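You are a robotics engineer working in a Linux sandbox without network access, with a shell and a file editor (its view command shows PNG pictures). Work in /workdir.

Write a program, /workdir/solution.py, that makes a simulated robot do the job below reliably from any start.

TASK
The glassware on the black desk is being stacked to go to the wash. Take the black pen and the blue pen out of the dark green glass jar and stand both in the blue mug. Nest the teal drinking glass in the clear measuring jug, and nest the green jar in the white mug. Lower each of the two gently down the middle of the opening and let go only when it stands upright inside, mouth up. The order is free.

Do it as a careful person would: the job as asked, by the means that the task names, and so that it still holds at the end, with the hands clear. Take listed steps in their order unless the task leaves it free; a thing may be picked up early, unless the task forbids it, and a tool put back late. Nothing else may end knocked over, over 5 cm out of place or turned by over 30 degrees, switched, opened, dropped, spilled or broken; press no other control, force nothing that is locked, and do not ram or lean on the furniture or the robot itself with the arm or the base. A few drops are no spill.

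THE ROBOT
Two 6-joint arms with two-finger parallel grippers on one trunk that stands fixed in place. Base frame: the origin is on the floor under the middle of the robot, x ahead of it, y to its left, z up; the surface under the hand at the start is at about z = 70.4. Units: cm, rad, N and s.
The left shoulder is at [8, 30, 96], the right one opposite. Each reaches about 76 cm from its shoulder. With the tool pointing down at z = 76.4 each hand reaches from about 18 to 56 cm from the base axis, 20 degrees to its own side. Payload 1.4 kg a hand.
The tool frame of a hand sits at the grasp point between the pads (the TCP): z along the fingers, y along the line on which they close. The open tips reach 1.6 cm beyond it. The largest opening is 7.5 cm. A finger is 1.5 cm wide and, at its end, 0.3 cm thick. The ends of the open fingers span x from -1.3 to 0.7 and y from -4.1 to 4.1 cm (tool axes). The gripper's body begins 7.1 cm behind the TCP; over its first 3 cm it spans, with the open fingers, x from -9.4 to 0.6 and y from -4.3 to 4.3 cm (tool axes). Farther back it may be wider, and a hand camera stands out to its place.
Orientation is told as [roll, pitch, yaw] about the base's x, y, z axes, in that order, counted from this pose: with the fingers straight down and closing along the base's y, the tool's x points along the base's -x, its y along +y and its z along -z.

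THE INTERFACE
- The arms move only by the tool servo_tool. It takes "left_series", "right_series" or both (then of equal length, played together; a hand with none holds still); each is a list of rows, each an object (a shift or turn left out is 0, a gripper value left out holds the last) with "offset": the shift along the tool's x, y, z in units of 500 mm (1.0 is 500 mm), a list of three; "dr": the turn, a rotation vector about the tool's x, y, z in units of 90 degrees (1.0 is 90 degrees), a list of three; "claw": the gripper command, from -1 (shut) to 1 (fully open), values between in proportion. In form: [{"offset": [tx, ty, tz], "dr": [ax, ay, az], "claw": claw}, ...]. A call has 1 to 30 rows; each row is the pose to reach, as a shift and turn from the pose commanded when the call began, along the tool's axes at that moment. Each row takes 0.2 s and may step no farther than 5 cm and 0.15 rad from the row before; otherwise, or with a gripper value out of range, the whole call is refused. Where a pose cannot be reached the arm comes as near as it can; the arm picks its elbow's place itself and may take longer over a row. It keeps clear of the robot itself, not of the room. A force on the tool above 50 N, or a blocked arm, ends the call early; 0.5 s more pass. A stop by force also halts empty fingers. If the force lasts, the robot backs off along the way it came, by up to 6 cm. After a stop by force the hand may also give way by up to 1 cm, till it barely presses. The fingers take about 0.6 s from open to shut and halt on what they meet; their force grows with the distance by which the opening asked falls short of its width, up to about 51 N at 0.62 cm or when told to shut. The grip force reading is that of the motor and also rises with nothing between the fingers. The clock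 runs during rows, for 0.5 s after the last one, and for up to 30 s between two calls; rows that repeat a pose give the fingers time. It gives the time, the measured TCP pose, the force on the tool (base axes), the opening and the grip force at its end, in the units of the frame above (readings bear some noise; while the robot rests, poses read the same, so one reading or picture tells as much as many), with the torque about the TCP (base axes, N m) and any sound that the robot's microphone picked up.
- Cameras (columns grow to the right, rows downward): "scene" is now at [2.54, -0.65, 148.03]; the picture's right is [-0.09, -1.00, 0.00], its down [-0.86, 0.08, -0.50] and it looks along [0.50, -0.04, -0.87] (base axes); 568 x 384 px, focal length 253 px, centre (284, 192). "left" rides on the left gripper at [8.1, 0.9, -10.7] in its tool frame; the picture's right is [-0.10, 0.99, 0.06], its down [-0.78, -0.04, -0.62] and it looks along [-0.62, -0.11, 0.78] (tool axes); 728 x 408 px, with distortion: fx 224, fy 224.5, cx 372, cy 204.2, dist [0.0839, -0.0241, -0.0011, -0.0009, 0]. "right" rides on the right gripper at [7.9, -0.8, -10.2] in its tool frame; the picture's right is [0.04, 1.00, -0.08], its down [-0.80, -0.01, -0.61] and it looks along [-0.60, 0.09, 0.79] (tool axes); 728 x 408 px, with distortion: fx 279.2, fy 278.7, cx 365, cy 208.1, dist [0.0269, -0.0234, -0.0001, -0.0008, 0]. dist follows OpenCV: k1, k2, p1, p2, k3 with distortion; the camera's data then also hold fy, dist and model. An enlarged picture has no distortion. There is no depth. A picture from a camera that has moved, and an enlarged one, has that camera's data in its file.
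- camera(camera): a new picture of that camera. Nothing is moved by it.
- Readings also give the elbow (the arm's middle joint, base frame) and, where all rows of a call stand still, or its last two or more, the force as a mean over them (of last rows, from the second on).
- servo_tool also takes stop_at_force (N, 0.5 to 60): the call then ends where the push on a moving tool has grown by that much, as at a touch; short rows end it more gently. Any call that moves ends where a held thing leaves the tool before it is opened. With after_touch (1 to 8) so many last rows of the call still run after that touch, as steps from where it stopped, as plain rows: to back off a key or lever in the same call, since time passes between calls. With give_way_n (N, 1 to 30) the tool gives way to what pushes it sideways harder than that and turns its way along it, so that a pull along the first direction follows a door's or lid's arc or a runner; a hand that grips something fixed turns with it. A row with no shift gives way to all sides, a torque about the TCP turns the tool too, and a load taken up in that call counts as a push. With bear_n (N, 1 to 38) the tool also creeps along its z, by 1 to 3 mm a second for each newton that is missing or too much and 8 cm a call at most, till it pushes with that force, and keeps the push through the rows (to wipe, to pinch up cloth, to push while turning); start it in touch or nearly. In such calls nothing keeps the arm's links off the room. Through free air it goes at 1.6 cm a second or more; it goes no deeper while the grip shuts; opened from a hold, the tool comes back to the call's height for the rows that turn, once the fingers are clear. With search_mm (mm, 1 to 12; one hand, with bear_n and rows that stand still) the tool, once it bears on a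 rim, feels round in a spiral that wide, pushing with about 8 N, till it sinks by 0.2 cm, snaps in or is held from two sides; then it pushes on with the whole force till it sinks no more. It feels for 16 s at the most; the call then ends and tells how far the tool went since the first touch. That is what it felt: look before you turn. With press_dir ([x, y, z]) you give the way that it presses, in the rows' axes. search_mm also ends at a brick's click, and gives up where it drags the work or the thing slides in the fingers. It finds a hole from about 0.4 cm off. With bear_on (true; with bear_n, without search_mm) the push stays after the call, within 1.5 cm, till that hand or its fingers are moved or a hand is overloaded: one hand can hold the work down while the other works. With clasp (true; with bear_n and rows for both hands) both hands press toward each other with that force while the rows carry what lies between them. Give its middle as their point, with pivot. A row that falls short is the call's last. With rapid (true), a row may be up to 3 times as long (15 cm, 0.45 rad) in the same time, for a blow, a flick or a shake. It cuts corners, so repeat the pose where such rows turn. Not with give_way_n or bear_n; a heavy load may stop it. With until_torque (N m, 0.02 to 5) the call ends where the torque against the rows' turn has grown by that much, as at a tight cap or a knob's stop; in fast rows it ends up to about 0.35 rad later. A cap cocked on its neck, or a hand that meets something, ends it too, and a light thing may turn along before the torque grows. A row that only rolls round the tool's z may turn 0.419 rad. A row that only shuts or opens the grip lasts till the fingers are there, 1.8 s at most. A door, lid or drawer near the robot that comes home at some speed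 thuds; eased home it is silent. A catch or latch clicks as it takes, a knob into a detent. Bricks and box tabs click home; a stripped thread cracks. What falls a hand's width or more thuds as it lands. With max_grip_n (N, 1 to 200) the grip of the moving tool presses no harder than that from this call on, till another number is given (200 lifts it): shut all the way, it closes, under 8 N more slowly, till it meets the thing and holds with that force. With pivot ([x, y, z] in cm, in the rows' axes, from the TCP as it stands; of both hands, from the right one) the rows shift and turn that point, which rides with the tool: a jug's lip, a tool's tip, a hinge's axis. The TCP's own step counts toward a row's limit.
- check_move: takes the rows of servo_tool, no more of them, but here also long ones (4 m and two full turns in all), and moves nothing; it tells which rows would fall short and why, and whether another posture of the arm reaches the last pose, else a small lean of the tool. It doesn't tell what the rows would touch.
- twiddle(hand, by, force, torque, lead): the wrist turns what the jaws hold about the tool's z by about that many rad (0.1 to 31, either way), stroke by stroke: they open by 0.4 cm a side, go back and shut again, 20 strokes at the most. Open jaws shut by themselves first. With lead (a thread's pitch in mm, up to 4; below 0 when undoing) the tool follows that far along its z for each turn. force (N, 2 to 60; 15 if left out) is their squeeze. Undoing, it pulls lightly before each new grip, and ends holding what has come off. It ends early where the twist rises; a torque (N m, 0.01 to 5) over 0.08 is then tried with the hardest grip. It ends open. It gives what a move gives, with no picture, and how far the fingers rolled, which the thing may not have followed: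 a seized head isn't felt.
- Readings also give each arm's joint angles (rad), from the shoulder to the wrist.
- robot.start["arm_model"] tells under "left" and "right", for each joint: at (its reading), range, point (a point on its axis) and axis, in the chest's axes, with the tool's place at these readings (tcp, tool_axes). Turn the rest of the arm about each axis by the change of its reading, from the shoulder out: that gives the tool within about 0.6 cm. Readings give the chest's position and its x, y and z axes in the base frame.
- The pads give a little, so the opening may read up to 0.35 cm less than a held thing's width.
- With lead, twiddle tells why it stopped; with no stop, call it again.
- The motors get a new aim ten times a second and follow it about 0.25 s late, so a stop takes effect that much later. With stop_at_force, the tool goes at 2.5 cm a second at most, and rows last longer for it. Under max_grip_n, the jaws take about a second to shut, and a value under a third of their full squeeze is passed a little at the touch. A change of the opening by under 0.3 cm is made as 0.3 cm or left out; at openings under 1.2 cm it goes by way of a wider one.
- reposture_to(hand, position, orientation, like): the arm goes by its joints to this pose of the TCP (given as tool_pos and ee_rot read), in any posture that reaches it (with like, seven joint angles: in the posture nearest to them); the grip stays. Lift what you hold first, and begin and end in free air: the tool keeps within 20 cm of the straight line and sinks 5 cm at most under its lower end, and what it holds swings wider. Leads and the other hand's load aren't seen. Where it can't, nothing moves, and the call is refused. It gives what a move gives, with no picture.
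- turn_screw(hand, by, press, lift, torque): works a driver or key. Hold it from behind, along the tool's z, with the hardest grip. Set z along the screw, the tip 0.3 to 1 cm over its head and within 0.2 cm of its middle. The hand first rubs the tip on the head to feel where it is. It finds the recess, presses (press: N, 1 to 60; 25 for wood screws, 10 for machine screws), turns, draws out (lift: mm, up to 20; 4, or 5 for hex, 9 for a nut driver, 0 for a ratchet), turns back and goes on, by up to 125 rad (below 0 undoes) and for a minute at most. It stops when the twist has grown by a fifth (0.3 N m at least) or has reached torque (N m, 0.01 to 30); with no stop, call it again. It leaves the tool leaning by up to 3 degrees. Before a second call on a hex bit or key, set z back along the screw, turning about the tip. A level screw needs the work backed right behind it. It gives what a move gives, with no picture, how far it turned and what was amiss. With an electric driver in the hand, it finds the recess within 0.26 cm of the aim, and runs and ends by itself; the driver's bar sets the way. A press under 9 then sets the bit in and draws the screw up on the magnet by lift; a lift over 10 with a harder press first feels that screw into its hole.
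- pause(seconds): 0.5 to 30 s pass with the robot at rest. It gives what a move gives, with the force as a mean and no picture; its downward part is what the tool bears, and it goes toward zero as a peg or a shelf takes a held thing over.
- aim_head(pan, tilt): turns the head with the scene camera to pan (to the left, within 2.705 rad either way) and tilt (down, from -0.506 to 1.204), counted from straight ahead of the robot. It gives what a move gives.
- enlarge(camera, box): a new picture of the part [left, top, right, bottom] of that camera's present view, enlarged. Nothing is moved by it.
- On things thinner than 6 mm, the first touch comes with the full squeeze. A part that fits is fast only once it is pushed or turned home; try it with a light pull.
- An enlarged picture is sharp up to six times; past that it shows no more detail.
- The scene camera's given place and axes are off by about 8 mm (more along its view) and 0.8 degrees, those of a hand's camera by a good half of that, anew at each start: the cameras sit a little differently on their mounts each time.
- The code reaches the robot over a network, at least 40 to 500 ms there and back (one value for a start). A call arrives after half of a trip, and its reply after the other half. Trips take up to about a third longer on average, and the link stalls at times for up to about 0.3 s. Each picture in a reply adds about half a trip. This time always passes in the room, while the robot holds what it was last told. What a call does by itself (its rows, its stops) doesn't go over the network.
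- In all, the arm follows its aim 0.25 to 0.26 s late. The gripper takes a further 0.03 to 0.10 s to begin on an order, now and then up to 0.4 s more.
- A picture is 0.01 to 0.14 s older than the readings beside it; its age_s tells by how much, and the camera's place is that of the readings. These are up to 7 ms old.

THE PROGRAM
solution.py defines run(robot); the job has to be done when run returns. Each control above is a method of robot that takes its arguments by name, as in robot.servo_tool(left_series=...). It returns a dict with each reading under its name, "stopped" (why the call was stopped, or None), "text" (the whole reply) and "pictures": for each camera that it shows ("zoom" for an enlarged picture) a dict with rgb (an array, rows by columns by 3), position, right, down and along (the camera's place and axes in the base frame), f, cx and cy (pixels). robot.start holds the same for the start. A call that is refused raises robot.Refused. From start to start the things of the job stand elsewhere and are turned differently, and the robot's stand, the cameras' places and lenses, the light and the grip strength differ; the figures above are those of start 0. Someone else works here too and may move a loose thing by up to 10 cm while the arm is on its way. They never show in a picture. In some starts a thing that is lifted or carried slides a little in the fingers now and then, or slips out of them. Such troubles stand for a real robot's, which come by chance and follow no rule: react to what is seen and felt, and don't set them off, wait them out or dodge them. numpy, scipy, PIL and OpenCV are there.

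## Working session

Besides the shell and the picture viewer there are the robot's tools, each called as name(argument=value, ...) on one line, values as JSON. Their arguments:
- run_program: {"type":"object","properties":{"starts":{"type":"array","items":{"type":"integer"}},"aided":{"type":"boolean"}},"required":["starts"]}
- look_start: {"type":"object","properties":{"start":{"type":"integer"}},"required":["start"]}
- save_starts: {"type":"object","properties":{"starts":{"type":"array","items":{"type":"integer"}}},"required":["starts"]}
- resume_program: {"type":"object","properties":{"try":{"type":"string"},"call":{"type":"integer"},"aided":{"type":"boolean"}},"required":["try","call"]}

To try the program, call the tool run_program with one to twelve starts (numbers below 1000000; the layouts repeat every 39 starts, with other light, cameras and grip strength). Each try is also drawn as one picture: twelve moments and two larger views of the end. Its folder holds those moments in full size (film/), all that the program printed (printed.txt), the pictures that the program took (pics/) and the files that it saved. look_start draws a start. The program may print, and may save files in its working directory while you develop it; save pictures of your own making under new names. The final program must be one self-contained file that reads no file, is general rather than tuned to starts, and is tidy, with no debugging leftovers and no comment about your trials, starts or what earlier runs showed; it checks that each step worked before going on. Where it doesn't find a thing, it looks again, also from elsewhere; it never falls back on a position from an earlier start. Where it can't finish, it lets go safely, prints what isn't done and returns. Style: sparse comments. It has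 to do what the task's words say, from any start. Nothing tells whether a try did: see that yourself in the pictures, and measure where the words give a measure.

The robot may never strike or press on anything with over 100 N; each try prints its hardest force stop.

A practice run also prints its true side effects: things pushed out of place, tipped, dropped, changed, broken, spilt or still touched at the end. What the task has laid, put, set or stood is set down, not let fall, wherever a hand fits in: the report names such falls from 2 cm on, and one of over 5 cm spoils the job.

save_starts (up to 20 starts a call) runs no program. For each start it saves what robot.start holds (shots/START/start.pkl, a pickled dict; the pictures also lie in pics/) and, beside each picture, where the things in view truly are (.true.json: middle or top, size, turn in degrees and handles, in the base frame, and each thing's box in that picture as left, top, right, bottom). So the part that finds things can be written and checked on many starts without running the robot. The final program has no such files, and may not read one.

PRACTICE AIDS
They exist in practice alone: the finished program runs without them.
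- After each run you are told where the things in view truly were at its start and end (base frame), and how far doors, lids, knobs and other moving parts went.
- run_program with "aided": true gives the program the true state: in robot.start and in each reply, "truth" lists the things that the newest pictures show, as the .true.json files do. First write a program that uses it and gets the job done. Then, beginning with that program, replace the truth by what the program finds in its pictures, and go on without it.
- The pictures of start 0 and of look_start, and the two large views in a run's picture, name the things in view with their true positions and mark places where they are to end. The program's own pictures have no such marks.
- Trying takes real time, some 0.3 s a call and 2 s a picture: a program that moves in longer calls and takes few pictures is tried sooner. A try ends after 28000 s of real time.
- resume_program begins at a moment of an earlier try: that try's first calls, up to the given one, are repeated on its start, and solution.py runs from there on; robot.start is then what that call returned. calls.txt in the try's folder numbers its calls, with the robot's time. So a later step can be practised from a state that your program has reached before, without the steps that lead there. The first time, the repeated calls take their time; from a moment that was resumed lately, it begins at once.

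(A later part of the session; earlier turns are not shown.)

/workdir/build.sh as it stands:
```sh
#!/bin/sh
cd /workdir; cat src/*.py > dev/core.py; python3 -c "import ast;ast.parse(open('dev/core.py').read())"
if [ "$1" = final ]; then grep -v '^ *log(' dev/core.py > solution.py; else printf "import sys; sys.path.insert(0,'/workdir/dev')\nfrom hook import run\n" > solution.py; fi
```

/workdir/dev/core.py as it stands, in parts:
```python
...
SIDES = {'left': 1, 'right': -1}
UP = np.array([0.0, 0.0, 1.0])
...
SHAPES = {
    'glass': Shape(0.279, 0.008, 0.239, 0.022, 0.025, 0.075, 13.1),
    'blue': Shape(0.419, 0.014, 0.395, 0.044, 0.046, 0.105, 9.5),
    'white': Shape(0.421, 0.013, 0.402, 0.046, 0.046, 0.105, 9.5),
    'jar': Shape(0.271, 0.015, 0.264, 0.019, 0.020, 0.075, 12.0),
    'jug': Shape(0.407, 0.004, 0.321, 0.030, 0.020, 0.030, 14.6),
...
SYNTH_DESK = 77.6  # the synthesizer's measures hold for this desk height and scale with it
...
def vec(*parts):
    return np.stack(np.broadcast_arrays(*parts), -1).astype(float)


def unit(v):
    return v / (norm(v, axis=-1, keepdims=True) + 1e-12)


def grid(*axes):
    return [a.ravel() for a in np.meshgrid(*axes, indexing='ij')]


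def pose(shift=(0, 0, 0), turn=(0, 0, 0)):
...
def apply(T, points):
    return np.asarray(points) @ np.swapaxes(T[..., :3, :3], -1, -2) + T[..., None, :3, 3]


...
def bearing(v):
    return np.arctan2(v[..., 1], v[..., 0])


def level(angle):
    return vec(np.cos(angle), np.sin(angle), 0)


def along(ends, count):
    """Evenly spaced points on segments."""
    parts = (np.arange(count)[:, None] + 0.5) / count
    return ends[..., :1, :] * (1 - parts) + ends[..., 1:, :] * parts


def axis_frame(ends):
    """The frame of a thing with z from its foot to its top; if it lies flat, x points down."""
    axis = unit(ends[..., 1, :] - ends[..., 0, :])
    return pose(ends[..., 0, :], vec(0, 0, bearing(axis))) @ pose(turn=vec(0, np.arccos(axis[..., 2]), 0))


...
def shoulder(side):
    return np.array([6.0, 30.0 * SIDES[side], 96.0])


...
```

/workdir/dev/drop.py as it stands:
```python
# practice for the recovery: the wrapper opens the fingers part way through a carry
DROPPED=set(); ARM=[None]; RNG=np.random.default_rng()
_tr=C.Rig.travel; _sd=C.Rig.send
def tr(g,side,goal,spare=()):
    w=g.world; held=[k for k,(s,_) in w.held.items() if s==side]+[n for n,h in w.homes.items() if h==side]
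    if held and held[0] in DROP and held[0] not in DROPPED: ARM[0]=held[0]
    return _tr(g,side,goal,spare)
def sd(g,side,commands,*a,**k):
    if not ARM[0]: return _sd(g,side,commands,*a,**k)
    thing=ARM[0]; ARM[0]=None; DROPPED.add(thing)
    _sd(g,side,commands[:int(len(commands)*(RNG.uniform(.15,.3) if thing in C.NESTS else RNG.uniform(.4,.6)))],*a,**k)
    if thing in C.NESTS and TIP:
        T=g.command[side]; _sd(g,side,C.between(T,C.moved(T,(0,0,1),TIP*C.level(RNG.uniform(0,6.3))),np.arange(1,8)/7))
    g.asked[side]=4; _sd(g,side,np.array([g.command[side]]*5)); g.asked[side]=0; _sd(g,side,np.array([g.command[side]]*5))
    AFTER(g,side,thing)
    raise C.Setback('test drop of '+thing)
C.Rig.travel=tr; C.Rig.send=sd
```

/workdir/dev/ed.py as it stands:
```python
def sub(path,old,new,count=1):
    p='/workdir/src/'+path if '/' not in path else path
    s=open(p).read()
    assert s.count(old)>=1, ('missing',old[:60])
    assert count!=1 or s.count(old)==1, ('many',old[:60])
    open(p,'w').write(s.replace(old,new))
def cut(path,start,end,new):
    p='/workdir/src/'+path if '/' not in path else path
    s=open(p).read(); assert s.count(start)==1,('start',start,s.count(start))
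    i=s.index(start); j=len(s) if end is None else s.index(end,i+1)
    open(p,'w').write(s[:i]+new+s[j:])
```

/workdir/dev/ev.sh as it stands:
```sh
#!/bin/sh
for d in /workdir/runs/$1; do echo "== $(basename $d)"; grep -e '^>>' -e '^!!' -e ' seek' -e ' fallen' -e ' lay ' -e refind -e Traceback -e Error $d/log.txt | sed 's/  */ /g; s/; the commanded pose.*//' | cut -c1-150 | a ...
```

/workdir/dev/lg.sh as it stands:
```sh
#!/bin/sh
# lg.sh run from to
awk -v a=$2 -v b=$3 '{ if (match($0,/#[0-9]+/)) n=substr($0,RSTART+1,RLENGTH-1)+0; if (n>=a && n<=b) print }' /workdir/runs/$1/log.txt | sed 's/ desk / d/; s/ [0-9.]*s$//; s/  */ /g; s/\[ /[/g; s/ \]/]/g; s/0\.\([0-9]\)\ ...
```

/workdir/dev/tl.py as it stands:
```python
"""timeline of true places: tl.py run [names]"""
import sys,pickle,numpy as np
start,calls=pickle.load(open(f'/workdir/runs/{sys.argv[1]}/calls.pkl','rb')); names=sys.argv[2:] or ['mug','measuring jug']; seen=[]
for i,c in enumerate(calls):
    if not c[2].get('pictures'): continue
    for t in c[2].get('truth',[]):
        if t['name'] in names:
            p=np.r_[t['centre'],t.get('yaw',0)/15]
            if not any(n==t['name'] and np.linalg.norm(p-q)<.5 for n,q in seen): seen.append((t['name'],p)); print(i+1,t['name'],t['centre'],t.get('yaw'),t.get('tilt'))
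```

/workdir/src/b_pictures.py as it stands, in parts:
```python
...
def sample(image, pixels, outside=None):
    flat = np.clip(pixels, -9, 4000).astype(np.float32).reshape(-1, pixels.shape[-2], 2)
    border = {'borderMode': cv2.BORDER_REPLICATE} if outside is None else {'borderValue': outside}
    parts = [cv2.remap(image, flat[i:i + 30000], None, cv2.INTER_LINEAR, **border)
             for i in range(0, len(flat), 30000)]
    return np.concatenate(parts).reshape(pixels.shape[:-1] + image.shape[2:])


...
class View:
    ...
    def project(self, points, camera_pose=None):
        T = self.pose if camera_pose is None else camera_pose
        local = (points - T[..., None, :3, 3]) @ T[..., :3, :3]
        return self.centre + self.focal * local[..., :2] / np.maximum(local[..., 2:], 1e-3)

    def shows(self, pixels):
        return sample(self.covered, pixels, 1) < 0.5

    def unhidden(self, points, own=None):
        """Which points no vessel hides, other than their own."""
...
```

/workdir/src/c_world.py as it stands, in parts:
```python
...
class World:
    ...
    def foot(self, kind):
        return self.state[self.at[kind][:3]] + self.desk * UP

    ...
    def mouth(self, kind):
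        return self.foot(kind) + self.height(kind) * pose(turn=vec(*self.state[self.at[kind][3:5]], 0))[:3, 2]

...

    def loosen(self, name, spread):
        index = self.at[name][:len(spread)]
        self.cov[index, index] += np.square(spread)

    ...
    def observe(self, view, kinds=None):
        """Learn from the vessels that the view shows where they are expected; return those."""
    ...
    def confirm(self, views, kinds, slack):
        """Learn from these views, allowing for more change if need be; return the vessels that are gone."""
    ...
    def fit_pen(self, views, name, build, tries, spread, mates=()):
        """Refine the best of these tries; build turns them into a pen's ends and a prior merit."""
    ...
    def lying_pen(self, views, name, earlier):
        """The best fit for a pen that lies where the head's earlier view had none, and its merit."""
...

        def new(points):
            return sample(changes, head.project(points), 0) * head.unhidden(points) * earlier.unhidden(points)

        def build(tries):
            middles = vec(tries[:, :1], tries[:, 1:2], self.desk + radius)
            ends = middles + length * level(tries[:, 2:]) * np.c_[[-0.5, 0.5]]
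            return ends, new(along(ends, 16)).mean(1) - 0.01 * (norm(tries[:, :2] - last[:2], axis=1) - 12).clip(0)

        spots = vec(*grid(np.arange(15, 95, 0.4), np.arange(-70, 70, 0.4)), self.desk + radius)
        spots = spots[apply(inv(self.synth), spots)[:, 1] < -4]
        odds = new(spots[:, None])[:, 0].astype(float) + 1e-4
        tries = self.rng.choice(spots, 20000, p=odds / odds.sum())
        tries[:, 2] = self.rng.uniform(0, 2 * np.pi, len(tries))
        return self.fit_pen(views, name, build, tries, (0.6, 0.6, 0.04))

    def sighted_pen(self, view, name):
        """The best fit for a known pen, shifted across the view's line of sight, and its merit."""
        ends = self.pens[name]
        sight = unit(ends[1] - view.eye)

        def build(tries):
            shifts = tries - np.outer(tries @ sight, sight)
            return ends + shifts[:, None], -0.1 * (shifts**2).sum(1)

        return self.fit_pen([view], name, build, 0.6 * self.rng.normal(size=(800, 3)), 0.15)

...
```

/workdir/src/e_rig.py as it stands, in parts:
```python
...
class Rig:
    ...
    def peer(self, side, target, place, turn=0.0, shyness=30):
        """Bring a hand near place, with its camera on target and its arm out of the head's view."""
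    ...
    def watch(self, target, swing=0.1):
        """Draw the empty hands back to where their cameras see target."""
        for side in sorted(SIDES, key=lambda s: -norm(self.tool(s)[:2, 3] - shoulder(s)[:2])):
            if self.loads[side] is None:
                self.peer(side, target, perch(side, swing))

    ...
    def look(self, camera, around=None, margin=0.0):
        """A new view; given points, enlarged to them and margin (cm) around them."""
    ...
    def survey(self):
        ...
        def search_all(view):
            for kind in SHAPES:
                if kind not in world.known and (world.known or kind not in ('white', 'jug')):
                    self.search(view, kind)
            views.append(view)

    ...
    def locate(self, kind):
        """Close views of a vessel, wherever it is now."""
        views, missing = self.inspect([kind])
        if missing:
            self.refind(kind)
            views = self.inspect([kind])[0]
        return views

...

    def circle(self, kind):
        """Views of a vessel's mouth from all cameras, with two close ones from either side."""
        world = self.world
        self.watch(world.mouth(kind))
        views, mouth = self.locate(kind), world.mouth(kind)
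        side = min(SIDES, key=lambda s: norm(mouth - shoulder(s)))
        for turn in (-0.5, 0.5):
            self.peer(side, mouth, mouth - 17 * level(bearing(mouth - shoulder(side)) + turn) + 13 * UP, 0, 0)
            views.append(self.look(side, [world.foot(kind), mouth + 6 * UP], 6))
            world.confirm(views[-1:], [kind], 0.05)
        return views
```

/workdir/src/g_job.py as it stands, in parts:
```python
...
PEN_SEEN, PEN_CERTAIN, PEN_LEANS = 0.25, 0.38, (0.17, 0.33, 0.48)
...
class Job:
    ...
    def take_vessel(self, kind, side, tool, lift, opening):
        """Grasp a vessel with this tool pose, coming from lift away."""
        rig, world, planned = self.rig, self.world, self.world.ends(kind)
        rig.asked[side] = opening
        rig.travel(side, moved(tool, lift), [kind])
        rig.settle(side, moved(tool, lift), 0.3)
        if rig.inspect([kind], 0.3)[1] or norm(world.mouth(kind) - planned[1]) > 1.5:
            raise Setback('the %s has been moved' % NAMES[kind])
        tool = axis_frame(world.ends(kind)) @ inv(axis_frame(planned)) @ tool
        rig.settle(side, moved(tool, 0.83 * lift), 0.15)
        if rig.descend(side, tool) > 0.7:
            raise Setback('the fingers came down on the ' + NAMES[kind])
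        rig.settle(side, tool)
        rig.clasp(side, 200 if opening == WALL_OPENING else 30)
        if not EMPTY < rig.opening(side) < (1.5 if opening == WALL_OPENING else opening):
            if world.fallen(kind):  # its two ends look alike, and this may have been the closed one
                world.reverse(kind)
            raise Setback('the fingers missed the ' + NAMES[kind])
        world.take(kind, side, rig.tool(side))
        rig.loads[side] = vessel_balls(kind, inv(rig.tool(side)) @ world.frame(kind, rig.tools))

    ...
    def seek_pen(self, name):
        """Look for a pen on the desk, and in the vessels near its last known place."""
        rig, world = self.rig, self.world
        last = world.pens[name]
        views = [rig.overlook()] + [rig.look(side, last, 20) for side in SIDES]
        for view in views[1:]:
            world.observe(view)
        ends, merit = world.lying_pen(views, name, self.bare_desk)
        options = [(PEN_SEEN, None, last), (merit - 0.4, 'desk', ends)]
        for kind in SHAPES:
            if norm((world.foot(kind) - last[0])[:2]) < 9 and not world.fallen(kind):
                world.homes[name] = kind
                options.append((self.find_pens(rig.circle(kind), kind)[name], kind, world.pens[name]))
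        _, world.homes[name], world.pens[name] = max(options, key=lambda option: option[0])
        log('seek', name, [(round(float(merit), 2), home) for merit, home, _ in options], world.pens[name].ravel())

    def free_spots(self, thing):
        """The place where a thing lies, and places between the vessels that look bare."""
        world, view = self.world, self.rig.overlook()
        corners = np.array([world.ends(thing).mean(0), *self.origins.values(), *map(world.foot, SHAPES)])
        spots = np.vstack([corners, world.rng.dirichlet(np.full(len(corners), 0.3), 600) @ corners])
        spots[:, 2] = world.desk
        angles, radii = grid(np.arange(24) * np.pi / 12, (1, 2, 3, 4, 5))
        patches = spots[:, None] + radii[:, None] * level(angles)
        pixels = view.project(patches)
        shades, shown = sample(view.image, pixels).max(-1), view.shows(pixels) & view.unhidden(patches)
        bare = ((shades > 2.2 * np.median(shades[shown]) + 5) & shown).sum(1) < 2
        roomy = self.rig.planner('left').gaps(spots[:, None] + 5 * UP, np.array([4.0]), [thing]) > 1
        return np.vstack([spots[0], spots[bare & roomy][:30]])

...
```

View /workdir/v/m.png

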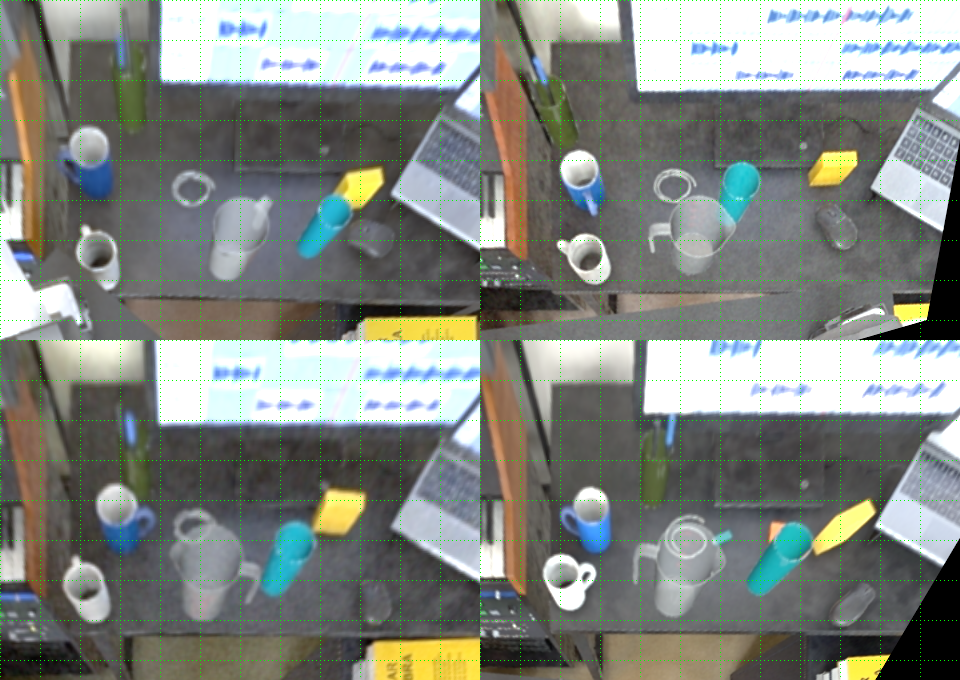

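```bash
cd /workdir; cat > /tmp/e.py <<'E'
import sys; sys.path.insert(0,'/workdir/dev')
from ed import *
sub('c_world.py',"""    def loosen(self, name, spread):""",'''    def desk_margin(self, points):
        """How far points lie from the desk's edges, the monitor's stand and the laptop."""
        x, y, _ = np.moveaxis(apply(inv(self.synth), points), -1, 0) * SYNTH_DESK / self.desk
        return np.min([x + 13, 49 - x, -7.5 - y, y + 88, np.maximum(18 - x, y + 48)], 0)

    def loosen(self, name, spread):''')
cut('c_world.py',"        def new(points):","    def sighted_pen",'''        def new(points):
            pixels = head.project(points)
            shown = head.shows(pixels) & head.unhidden(points) & earlier.unhidden(points)
            return np.where(shown, sample(changes, pixels), 0.25)

        def build(tries):
            middles = vec(tries[:, :1], tries[:, 1:2], self.desk + radius)
            ends = middles + length * level(tries[:, 2:]) * np.c_[[-0.5, 0.5]]
            points, far = along(ends, 16), (norm(tries[:, :2] - last[:2], axis=1) - 12).clip(0)
            return ends, (0.6 * new(points) - (self.desk_margin(points) < 1.2)).mean(1) - 0.01 * far

        spots = vec(*grid(np.arange(10, 95, 0.4), np.arange(-80, 80, 0.4)), self.desk + radius)
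        odds = (new(spots[:, None])[:, 0]**2 + 1e-3) * (self.desk_margin(spots) > 0) * np.exp(
            -norm((spots - last)[:, :2], axis=1) / 10)
        tries = self.rng.choice(spots, 20000, p=odds / odds.sum())
        tries[:, 2] = self.rng.uniform(0, 2 * np.pi, len(tries))
        return self.fit_pen(views, name, build, tries, (0.6, 0.6, 0.04))

''')
cut('e_rig.py',"    def circle(self, kind):",None,'''    def flank(self, target, height, around):
        """Two close hand views from either side of target."""
        side = min(SIDES, key=lambda s: norm(target - shoulder(s)))
        for turn in (-0.5, 0.5):
            self.peer(side, target, target - 17 * level(bearing(target - shoulder(side)) + turn) + height * UP, 0, 0)
            yield self.look(side, around, 6)

    def circle(self, kind):
        """Views of a vessel's mouth from all cameras, and two close ones."""
        world = self.world
        self.watch(world.mouth(kind))
        views = self.locate(kind)
        for view in self.flank(world.mouth(kind), 13, [world.foot(kind), world.mouth(kind) + 6 * UP]):
            world.confirm([view], [kind], 0.05)
            views.append(view)
        return views


''')
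cut('g_job.py',"        ends, merit = world.lying_pen(views, name, self.bare_desk)","        for kind in SHAPES:\n            if norm((world.foot(kind) - last[0])",'''        ends, merit = world.lying_pen(views, name, self.bare_desk)
        for _ in range(3):
            guess = ends.mean(0)
            for view in rig.flank(guess, 20, ends):
                world.observe(view)
                views.append(view)
            ends, merit = world.lying_pen(views, name, self.bare_desk)
            if norm(ends.mean(0) - guess) < 3:
                break
        options = [(PEN_SEEN, None, last), (merit - 0.3, 'desk', ends)]
''')
sub('g_job.py',"""        return np.vstack([spots[0], spots[bare & roomy][:30]])""","""        return np.vstack([spots[0], spots[bare & roomy & (world.desk_margin(spots) > 7)][:30]])""")
E
python3 /tmp/e.py; sh build.sh; sed -n '/def seek_pen/,/def free_spots/p' src/g_job.py; sh dev/lg.sh 025_start28 198 226 170| grep -v -e nudge -e 'obs #' -e saved | cut -c1-140
```

```text
    def seek_pen(self, name):
        """Look for a pen on the desk, and in the vessels near its last known place."""
        rig, world = self.rig, self.world
        last = world.pens[name]
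        views = [rig.overlook()] + [rig.look(side, last, 20) for side in SIDES]
        for view in views[1:]:
            world.observe(view)
        ends, merit = world.lying_pen(views, name, self.bare_desk)
        for _ in range(3):
            guess = ends.mean(0)
            for view in rig.flank(guess, 20, ends):
                world.observe(view)
                views.append(view)
            ends, merit = world.lying_pen(views, name, self.bare_desk)
            if norm(ends.mean(0) - guess) < 3:
                break
        options = [(PEN_SEEN, None, last), (merit - 0.3, 'desk', ends)]
        for kind in SHAPES:
            if norm((world.foot(kind) - last[0])[:2]) < 9 and not world.fallen(kind):
                world.homes[name] = kind
                options.append((self.find_pens(rig.circle(kind), kind)[name], kind, world.pens[name]))
        _, world.homes[name], world.pens[name] = max(options, key=lambda option: option[0])
        log('seek', name, [(round(float(merit), 2), home) for merit, home, _ in options], world.pens[name].ravel())

    def free_spots(self, thing):
 grip #198 left 7.5 -> 7.5 0.0
 pen #199 blue pen 0.61 [48.06 12.43 71.71 49.97 8.97 85.67] lean 16 [(16.9, 23), (10.7, 15), (10.5, 20)]
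 route left [27. 32. 106.] [27. 31. 106.] [27. 31. 106.] [27. 30. 106.] head -0.17 pitch 0.67
 route right [26. -26. 106.] [26. -27. 106.] [26. -30. 106.] [27. -32. 106.] head 0.66 pitch 0.81
 route left [27. 30. 106.] [33. 29. 103.] [39. 27. 99.] [45. 26. 95.] head -0.31 pitch 0.89
 route left [45. 26. 95.] [44. 24. 95.] [44. 19. 95.] [44. 9. 95.] head 0.39 pitch 0.69
 pen #204 black pen 0.70 [59.95 18.5 71.69 60.55 19.1 86.18] lean 3 [(8.8, 12), (8.5, 13), (10.0, 12), (10.1, 12), (7.7, 12)]
 . #210 plan black pen left 531.8 [0.75 1.3 1.1 0.3 1.96]
 . #210 plan black pen right 637.0 [0.45 1.5 1.9 0.3 1.]
>> #210 the black pen is out of reach
 route left [43. 10. 96.] [38. 17. 99.] [32. 25. 103.] [27. 32. 106.] head -0.63 pitch 0.65
 route right [27. -32. 106.] [27. -30. 106.] [27. -28. 106.] [27. -26. 106.] head 0.83 pitch 0.64
 . #218 plan jar left 31.3 0.6 -1 2.4 0.0
 . #218 plan jar right 50.0 1.2 -1 2.4 0.0
 route left [27. 32. 106.] [25. 30. 102.] [50. 6. 96.] [61. 14. 86.] head -0.01 pitch 0.60
 settled #220 left [-0.14 -0.07 -0.03] [0.2 0.2 -0.2] F [-7.9, 1.7, 1.1]
 . #223 confirm ['jar'] 0 (np.float64(0.7043478260869566), [])
 . #223 confirm ['jar'] 0.5 (np.float64(0.7526086956521739), [])
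 . #224 resync [-0.26 2.56 -0.97] [0.03 0.04 0.47] 1
>> #224 the left arm fell short
 route left [62. 14. 87.] [46. 8. 92.] [37. 38. 108.] [27. 32. 106.] head -0.63 pitch 0.65
 grip #226 left 7.5 -> 7.5 0.1
```

```bash
cd /workdir; cat > /tmp/e.py <<'E'
import sys; sys.path.insert(0,'/workdir/dev')
from ed import *
sub('g_job.py',"""        tool = axis_frame(world.ends(kind)) @ inv(axis_frame(planned)) @ tool
""","""        turn = np.cross(unit(planned[1] - planned[0]), unit(world.mouth(kind) - world.foot(kind)))
        tool = pose(world.mouth(kind), turn) @ pose(-planned[1]) @ tool
""")
E
python3 /tmp/e.py; sh build.sh; cat > dev/mode.py <<'E'
DROP=('glass','jar','black pen'); TIP=1.0
def AFTER(g,side,thing): log('>> drop',thing,g.tool(side)[:3,3])
exec(open('/workdir/dev/drop.py').read())
E
sed -i 's/RNG.uniform(.15,.3) if thing in C.NESTS/RNG.uniform(.15,.3)+.15*(thing=="jar") if thing in C.NESTS/' dev/drop.py
```

```text
(no output)
```

run_program(starts=[31,34], aided=true)

```text
start 31: the program ran to its end; ended at 512 s after 359 calls; force stops 0; side effects: none; picture: runs/026_start31/film.png
truly, at the start (base frame, cm): pen middle [62.7, 5.2, 78.0], turned -13.0 degrees; mug middle [48.8, 14.1, 74.8], turned -82.0 degrees; pen middle [63.7, 6.6, 77.9], turned -19.0 degrees; drinking glass middle [38.2, -27.5, 76.9], turned 142.0 degrees; measuring jug middle [37.6, -8.4, 77.6], turned 5.0 degrees; pen jar middle [63.7, 6.6, 75.9], turned -13.0 degrees; mug middle [35.3, 14.9, 74.8], turned 0.0 degrees; synthesizer high a key middle [43.1, 30.3, 80.3], turned to -0.0 degrees (shut 0.0, open 4.0); synthesizer high b key middle [43.1, 28.1, 80.3], turned to -0.0 degrees (shut 0.0, open 4.0); synthesizer high g key middle [43.2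, 32.6, 80.3], turned to -0.0 degrees (shut 0.0, open 4.0); synthesizer high f key middle [43.3, 34.8, 80.3], turned to -0.0 degrees (shut 0.0, open 4.0); synthesizer high a sharp key middle [47.2, 29.1, 81.2], turned to -0.0 degrees (shut 0.0, open 4.0); synthesizer high g sharp key middle [47.3, 31.3, 81.2], turned to -0.0 degrees (shut 0.0, open 4.0); synthesizer high f sharp key middle [47.3, 33.5, 81.2], turned to -0.0 degrees (shut 0.0, open 4.0); synthesizer high e key middle [43.4, 37.1, 80.3], turned to -0.0 degrees (shut 0.0, open 4.0); synthesizer high d key middle [43.5, 39.3, 80.3], turned to -0.0 degrees (shut 0.0, open 4.0)
truly, at the end (base frame, cm): pen middle [48.3, 16.3, 83.3], turned 63.0 degrees; mug middle [49.0, 12.7, 74.8], turned -75.0 degrees; pen middle [46.4, 15.8, 83.4], turned 52.0 degrees; drinking glass middle [36.9, -11.5, 77.3], turned -40.0 degrees; measuring jug middle [38.2, -11.3, 77.6], turned 5.0 degrees; pen jar middle [48.3, 14.9, 81.7], turned 2.0 degrees; mug middle [35.3, 14.9, 74.8], turned 0.0 degrees; synthesizer high b key middle [43.1, 28.1, 80.3], turned to -0.0 degrees (shut 0.0, open 4.0); synthesizer high a sharp key middle [47.2, 29.1, 81.2], turned to -0.0 degrees (shut 0.0, open 4.0); synthesizer high a key middle [43.1, 30.3, 80.3], turned to -0.0 degrees (shut 0.0, open 4.0); synthesizer volume knob middle [54.1, 30.5, 84.9], turned to 0.0 degrees (shut 0.0, open 270.0); synthesizer high g sharp key middle [47.3, 31.3, 81.2], turned to -0.0 degrees (shut 0.0, open 4.0); synthesizer high g key middle [43.2, 32.6, 80.3], turned to -0.0 degrees (shut 0.0, open 4.0); synthesizer high f sharp key middle [47.3, 33.5, 81.2], turned to -0.0 degrees (shut 0.0, open 4.0); synthesizer high f key middle [43.3, 34.8,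 80.3], turned to -0.0 degrees (shut 0.0, open 4.0); synthesizer release knob middle [54.4, 36.3, 84.9], turned to 0.0 degrees (shut 0.0, open 270.0)
truly, parts that move: synthesizer high a key turns from 0 (shut) to 4 (open) degrees: -0 at the start, -0 to -0 on the way, -0 at the end; synthesizer high b key turns from 0 (shut) to 4 (open) degrees: -0 at the start, -0 to -0 on the way, -0 at the end; synthesizer high g key turns from 0 (shut) to 4 (open) degrees: -0 at the start, -0 to -0 on the way, -0 at the end; synthesizer high f key turns from 0 (shut) to 4 (open) degrees: -0 at the start, -0 to -0 on the way, -0 at the end; synthesizer high a sharp key turns from 0 (shut) to 4 (open) degrees: -0 at the start, -0 to -0 on the way, -0 at the end; synthesizer high g sharp key turns from 0 (shut) to 4 (open) degrees: -0 at the start, -0 to -0 on the way, -0 at the end; synthesizer high f sharp key turns from 0 (shut) to 4 (open) degrees: -0 at the start, -0 to -0 on the way, -0 at the end; synthesizer high e key turns from 0 (shut) to 4 (open) degrees: -0 at the start, -0 to -0 on the way, -0 at the end
ng on its way down
>> #321 the blue pen met something on its way down
>> #331 the blue pen has swung in the fingers
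>> #349 lost sight of the green jar
>> #359 Not done: blue pen, black pen, green jar

start 34: the program ran to its end; ended at 642 s after 469 calls; force stops 0; side effects: pen jar tipped; desk pen1 on the floor; desk pen1 was dropped, not set down; pen jar was dropped, not set down; picture: runs/026_start34/film.png
truly, at the start (base frame, cm): pen middle [69.5, 6.5, 85.3], turned 25.0 degrees; mug middle [57.8, 4.3, 81.5], turned -82.0 degrees; pen middle [70.4, 10.3, 85.3], turned -60.0 degrees; drinking glass middle [39.4, -30.3, 83.5], turned -103.0 degrees; measuring jug middle [42.1, -15.2, 84.4], turned 83.0 degrees; pen jar middle [70.2, 8.6, 82.8], turned 75.0 degrees; mug middle [42.6, 8.0, 81.5], turned -2.0 degrees; synthesizer high a key middle [51.1, 27.8, 87.2], turned to -0.0 degrees (shut 0.0, open 4.0); synthesizer high g key middle [51.3, 30.3, 87.2], turned to -0.0 degrees (shut 0.0, open 4.0); synthesizer high b key middle [50.8, 25.4, 87.2], turned to -0.0 degrees (shut 0.0, open 4.0); synthesizer high f key middle [51.6, 32.7, 87.2], turned to -0.0 degrees (shut 0.0, open 4.0); synthesizer high e key middle [51.9, 35.2, 87.2], turned to -0.0 degrees (shut 0.0, open 4.0); synthesizer high g sharp key middle [55.6, 28.5, 88.2], turned to -0.0 degrees (shut 0.0, open 4.0); synthesizer high a sharp key middle [55.3, 26.1, 88.2], turned to -0.0 degrees (shut 0.0, open 4.0); synthesizer high f sharp key middle [55.9, 31.0, 88.2], turned to -0.0 degrees (shut 0.0, open 4.0); synthesizer high c key middle [52.5, 40.1, 87.2], turned to -0.0 degrees (shut 0.0, open 4.0)
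truly, at the end (base frame, cm): pen middle [35.9, -2.6, 0.2], turned -167.0 degrees; mug middle [56.7, 3.2, 81.5], turned -74.0 degrees; pen middle [56.0, 3.6, 84.0], turned -86.0 degrees; drinking glass middle [42.0, -16.8, 84.0], turned -37.0 degrees; measuring jug middle [42.1, -15.2, 84.4], turned 83.0 degrees; pen jar middle [79.1, 13.0, 80.0], turned 89.0 degrees; mug middle [42.6, 8.0, 81.5], turned -2.0 degrees; synthesizer high b key middle [50.8, 25.4, 87.2], turned to -0.0 degrees (shut 0.0, open 4.0); synthesizer high a key middle [51.1, 27.8, 87.2], turned to -0.0 degrees (shut 0.0, open 4.0); synthesizer high g key middle [51.3, 30.3, 87.2], turned to -0.0 degrees (shut 0.0, open 4.0); synthesizer high f key middle [51.6, 32.7, 87.2], turned to -0.0 degrees (shut 0.0, open 4.0); synthesizer high e key middle [51.9, 35.2, 87.2], turned to -0.0 degrees (shut 0.0, open 4.0); synthesizer high d key middle [52.2, 37.6, 87.2], turned to -0.0 degrees (shut 0.0, open 4.0); synthesizer high a sharp key middle [55.3, 26.1, 88.2], turned to -0.0 degrees (shut 0.0, open 4.0); synthesizer high g sharp key middle [55.6, 28.5, 88.2], turned to -0.0 degrees (shut 0.0, open 4.0); synthesizer high c key middle [52.5, 40.1, 87.2], turned to -0.0 degrees (shut 0.0, open 4.0)
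truly, parts that move: synthesizer high a key turns from 0 (shut) to 4 (open) degrees: -0 at the start, -0 to -0 on the way, -0 at the end; synthesizer high g key turns from 0 (shut) to 4 (open) degrees: -0 at the start, -0 to -0 on the way, -0 at the end; synthesizer high b key turns from 0 (shut) to 4 (open) degrees: -0 at the start, -0 to -0 on the way, -0 at the end; synthesizer high f key turns from 0 (shut) to 4 (open) degrees: -0 at the start, -0 to -0 on the way, -0 at the end; synthesizer high e key turns from 0 (shut) to 4 (open) degrees: -0 at the start, -0 to -0 on the way, -0 at the end; synthesizer high g sharp key turns from 0 (shut) to 4 (open) degrees: -0 at the start, -0 to -0 on the way, -0 at the end; synthesizer high a sharp key turns from 0 (shut) to 4 (open) degrees: -0 at the start, -0 to -0 on the way, -0 at the end; synthesizer high f sharp key turns from 0 (shut) to 4 (open) degrees: -0 at the start, -0 to -0 on the way, -0 at the end
reach
>> #430 the black pen is out of reach
>> #440 the green jar lies out of reach
>> #459 the black pen is out of reach
>> #469 the green jar lies out of reach
>> #469 Not done: black pen, green jar
```

```bash
cd /workdir; sh dev/ev.sh '026*'
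```

```text
== 026_start31
!! #63 heard: thud
>> drop glass [ 37.29 -25.16 93.57]
 . #80 refind glass [0.0, 0.77, 0.46] [ 41.03 -32.23 73.8 28.26 -33.37 74.18]
 . #86 fallen glass 31 1.4646969839660093 right [ 0.1 0.01 -1. ] None
 . #86 lay 60 27.83907861448668 [ 45.05 -27.29 73.83 36.96 -37.22 74.21]
 . #119 fallen glass 31 31.686342723076923 right [ 0.14 0.16 -0.98] [55.76 -3.09 70.63]
>> #253 the fingers missed the black pen
>> #302 the blue pen met something on its way down
>> #321 the blue pen met something on its way down
>> #331 the blue pen has swung in the fingers
 . #336 refind jar [0.0] [63.5 7.35 70.74 63.5 7.35 81.46]
 . #337 refind jar [0.0] [63.5 7.35 70.74 63.5 7.35 81.46]
>> #349 lost sight of the green jar
>> #359 Not done: blue pen, black pen, green jar
== 026_start34
!! #65 heard: thud
>> drop glass [ 36.14 -40.66 99.72]
!! #181 heard: thud, thud
!! #182 heard: thud
>> drop black pen [ 60.76 7.78 119.19]
 . #211 seek black pen [(0.25, None), (0.06, 'desk'), (0.11, 'blue'), (0.3, 'jar')] [72.5 9.04 77.01 72.35 9.04 92.83]
>> #237 the fingers missed the blue pen
>> #266 the fingers missed the black pen
>> #324 the black pen is out of reach
!! #353 heard: thud
>> drop jar [ 56.58 5.86 103.89]
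 . #366 refind jar [0.0] [66.5 11.81 76.11 66.5 11.81 88.78]
 . #367 refind jar [0.0] [66.5 11.81 76.11 66.5 11.81 88.78]
 . #379 refind jar [0.0, 0.44, 0.37] [73.82 12.2 79.51 86.45 11.53 80.17]
 . #385 fallen jar 31 553.353059450811 left [ 0.84 0.05 -0.55] None
>> #385 the green jar lies out of reach
>> #402 the black pen is out of reach
 . #412 fallen jar 31 394.07849853698286 left [ 0.93 0.02 -0.37] None
>> #412 the green jar lies out of reach
>> #430 the black pen is out of reach
 . #440 fallen jar 31 391.99472805073316 left [ 0.93 0.02 -0.37] None
>> #440 the green jar lies out of reach
>> #459 the black pen is out of reach
 . #469 fallen jar 31 393.65563406902095 left [ 0.93 0.02 -0.38] None
>> #469 the green jar lies out of reach
>> #469 Not done: black pen, green jar
```

```bash
cd /workdir; python3 dev/tl.py 026_start31 'measuring jug' 'pen jar' pen | head -20; sh dev/lg.sh 026_start31 228 294 190| grep -v -e nudge -e 'obs #' -e saved -e route -e 'plan jar' | cut -c1-150; ls runs/026_start31/v | grep -e '^p2' | tr '\n' ' '
```

```text
6 pen [62.7, 5.2, 78.0] -13.0 12
6 pen [63.7, 6.6, 77.9] -19.0 18
6 measuring jug [37.6, -8.4, 77.6] 5.0 0
6 pen jar [63.7, 6.6, 75.9] -13.0 0
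160 measuring jug [38.2, -11.3, 77.6] 5.0 0
261 pen [63.5, 5.5, 77.8] 12.0 21
261 pen [62.9, 6.6, 77.7] -20.0 24
287 pen [61.8, 2.9, 89.7] 10.0 22
287 pen [60.6, 4.0, 89.6] -3.0 24
287 pen jar [61.5, 3.8, 87.8] -11.0 0
292 pen [47.6, 15.5, 87.9] 19.0 23
292 pen [46.1, 16.1, 87.8] 22.0 10
292 pen jar [46.7, 15.7, 85.9] 8.0 18
306 pen [48.7, 16.5, 87.7] 57.0 39
306 pen [47.2, 15.9, 88.2] 24.0 12
306 pen jar [47.5, 15.7, 86.2] 3.0 16
310 pen [46.0, 16.5, 86.6] 58.0 42
310 pen [44.4, 16.0, 87.2] 22.0 10
310 pen jar [44.6, 15.8, 85.2] 0.0 20
325 pen [47.6, 16.5, 83.3] 62.0 36
 pen #235 blue pen 0.71 [64.5 9.35 71.48 62.1 5.89 84.2] lean 18 [(11.2, 14), (9.2, 12), (10.0, 13), (10.3, 13), (9.5, 12)]
 pen #235 black pen 0.46 [62.49 7.77 71.48 62.22 4.76 84.53] lean 13 [(5.3, 12), (4.6, 12), (4.6, 12), (5.7, 12), (7.7, 12)]
 . #241 plan blue pen left 94.3 [0.6 0.8 1.1 0. 0.42]
 . #241 plan black pen left 86.2 [0.3 1.1 1.9 0.15 0.79]
 . #241 plan blue pen right 737.3 [0.45 1. 1.1 0.15 0.91]
 . #241 plan black pen right 720.3 [-0.15 1.4 1.1 0.15 1.14]
 settled #243 left [-0.09 -0.11 0.11] [0. -0.1 -0.2] F [-9.0, 5.5, 1.2]
 pen #246 black pen 0.59 [62.51 7.91 71.52 62.24 4.89 84.57] lean 13 [(8.9, 12)]
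 settled #248 left [0.07 0.01 0.12] [-0.1 -0.3 0.2] F [4.6, -1.7, -1.0]
 . #249 descend [0.01 -0.07 0.1] [0.19 -0.38 1.19] [-0.1, 0.3, 2.9]
 . #250 descend [0.01 0.16 -0.17] [0.21 -0.22 1.02] [0.6, -1.9, 1.7]
 . #251 descend [-0.09 0.01 -0.12] [0.12 -0.26 0.96] [0.7, -1.2, 1.2]
 settled #252 left [0.01 0. 0.24] [0.1 -0. -0.] F [-9.2, 5.2, 1.4]
 grip #253 left 0 -> 1.95 23.4
>> #253 the fingers missed the black pen
 grip #254 left 0 -> 1.95 22.6
 grip #255 left 3.45 -> 3.44 0.0
 grip #259 left 7.5 -> 7.44 0.0
 pen #265 blue pen 0.79 [64.35 8.82 71.52 60.5 5.82 84.] lean 21 [(9.7, 11), (8.5, 11), (9.3, 11), (9.5, 11), (8.8, 11)]
 pen #265 black pen 0.39 [62.32 7.69 71.52 64.15 4.29 84.35] lean 17 [(1.8, 11), (7.5, 11), (5.7, 12), (3.6, 12), (1.5, 11)]
 . #271 plan blue pen left 1.5 [-0.15 0.7 1.9 0. 0.72]
 . #271 plan black pen left 72.2 [-0.6 1.2 1.1 0.15 0.77]
 . #271 plan blue pen right 647.1 [0.75 1. 1.5 0. 0.77]
 . #271 plan black pen right 1079.2 [-0. 1.5 1.1 0.3 1.29]
 settled #272 left [0.16 0.01 -0.5] [0.1 -0.1 -0.3] F [-2.6, 1.3, 1.4]
 pen #275 blue pen 0.66 [64.37 8.91 71.44 60.52 5.91 83.91] lean 21 [(9.3, 11)]
 settled #277 left [-0.01 -0.09 0.11] [0.1 -0.1 0.2] F [2.7, -1.9, -1.0]
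 . #278 descend [-0.11 -0.02 -0.22] [-0.06 -0.16 0.66] [-2.2, 0.0, 1.7]
 . #279 descend [0.12 -0.01 0.06] [0.1 -0.19 0.85] [2.2, -1.9, 1.7]
 . #280 descend [0.12 -0.11 0.04] [0.15 -0.35 0.83] [-0.8, -0.1, 2.2]
 settled #281 left [0. -0.08 0.05] [-0.1 -0. -0.1] F [1.1, -0.9, 0.1]
 grip #282 left 0 -> 0.99 26.5
 . #289 stand 5.1 0.12 3.14 0.17
 . #294 confirm ['blue'] 0 (np.float64(0.6097560975609756), [])
 . #294 confirm ['blue'] 0.5 (np.float64(0.5797560975609756), [])
 . #294 confirm ['blue'] 1 (np.float64(0.5497560975609757), [])
 pen #292 blue pen -0.12 [39.88 18.71 82.01 45.01 17.07 94.28] lean 24 [(3.3, 7), (2.7, 9), (-5.1, 11)]
 . #294 held pen -0.12373063551980554 [0. 0. -0. -0. 0. 0.] 0.99
p235_blac.jpg p235_blue.jpg p246_blac.jpg p265_blac.jpg p265_blue.jpg p275_blue.jpg p292_blue.jpg 
```

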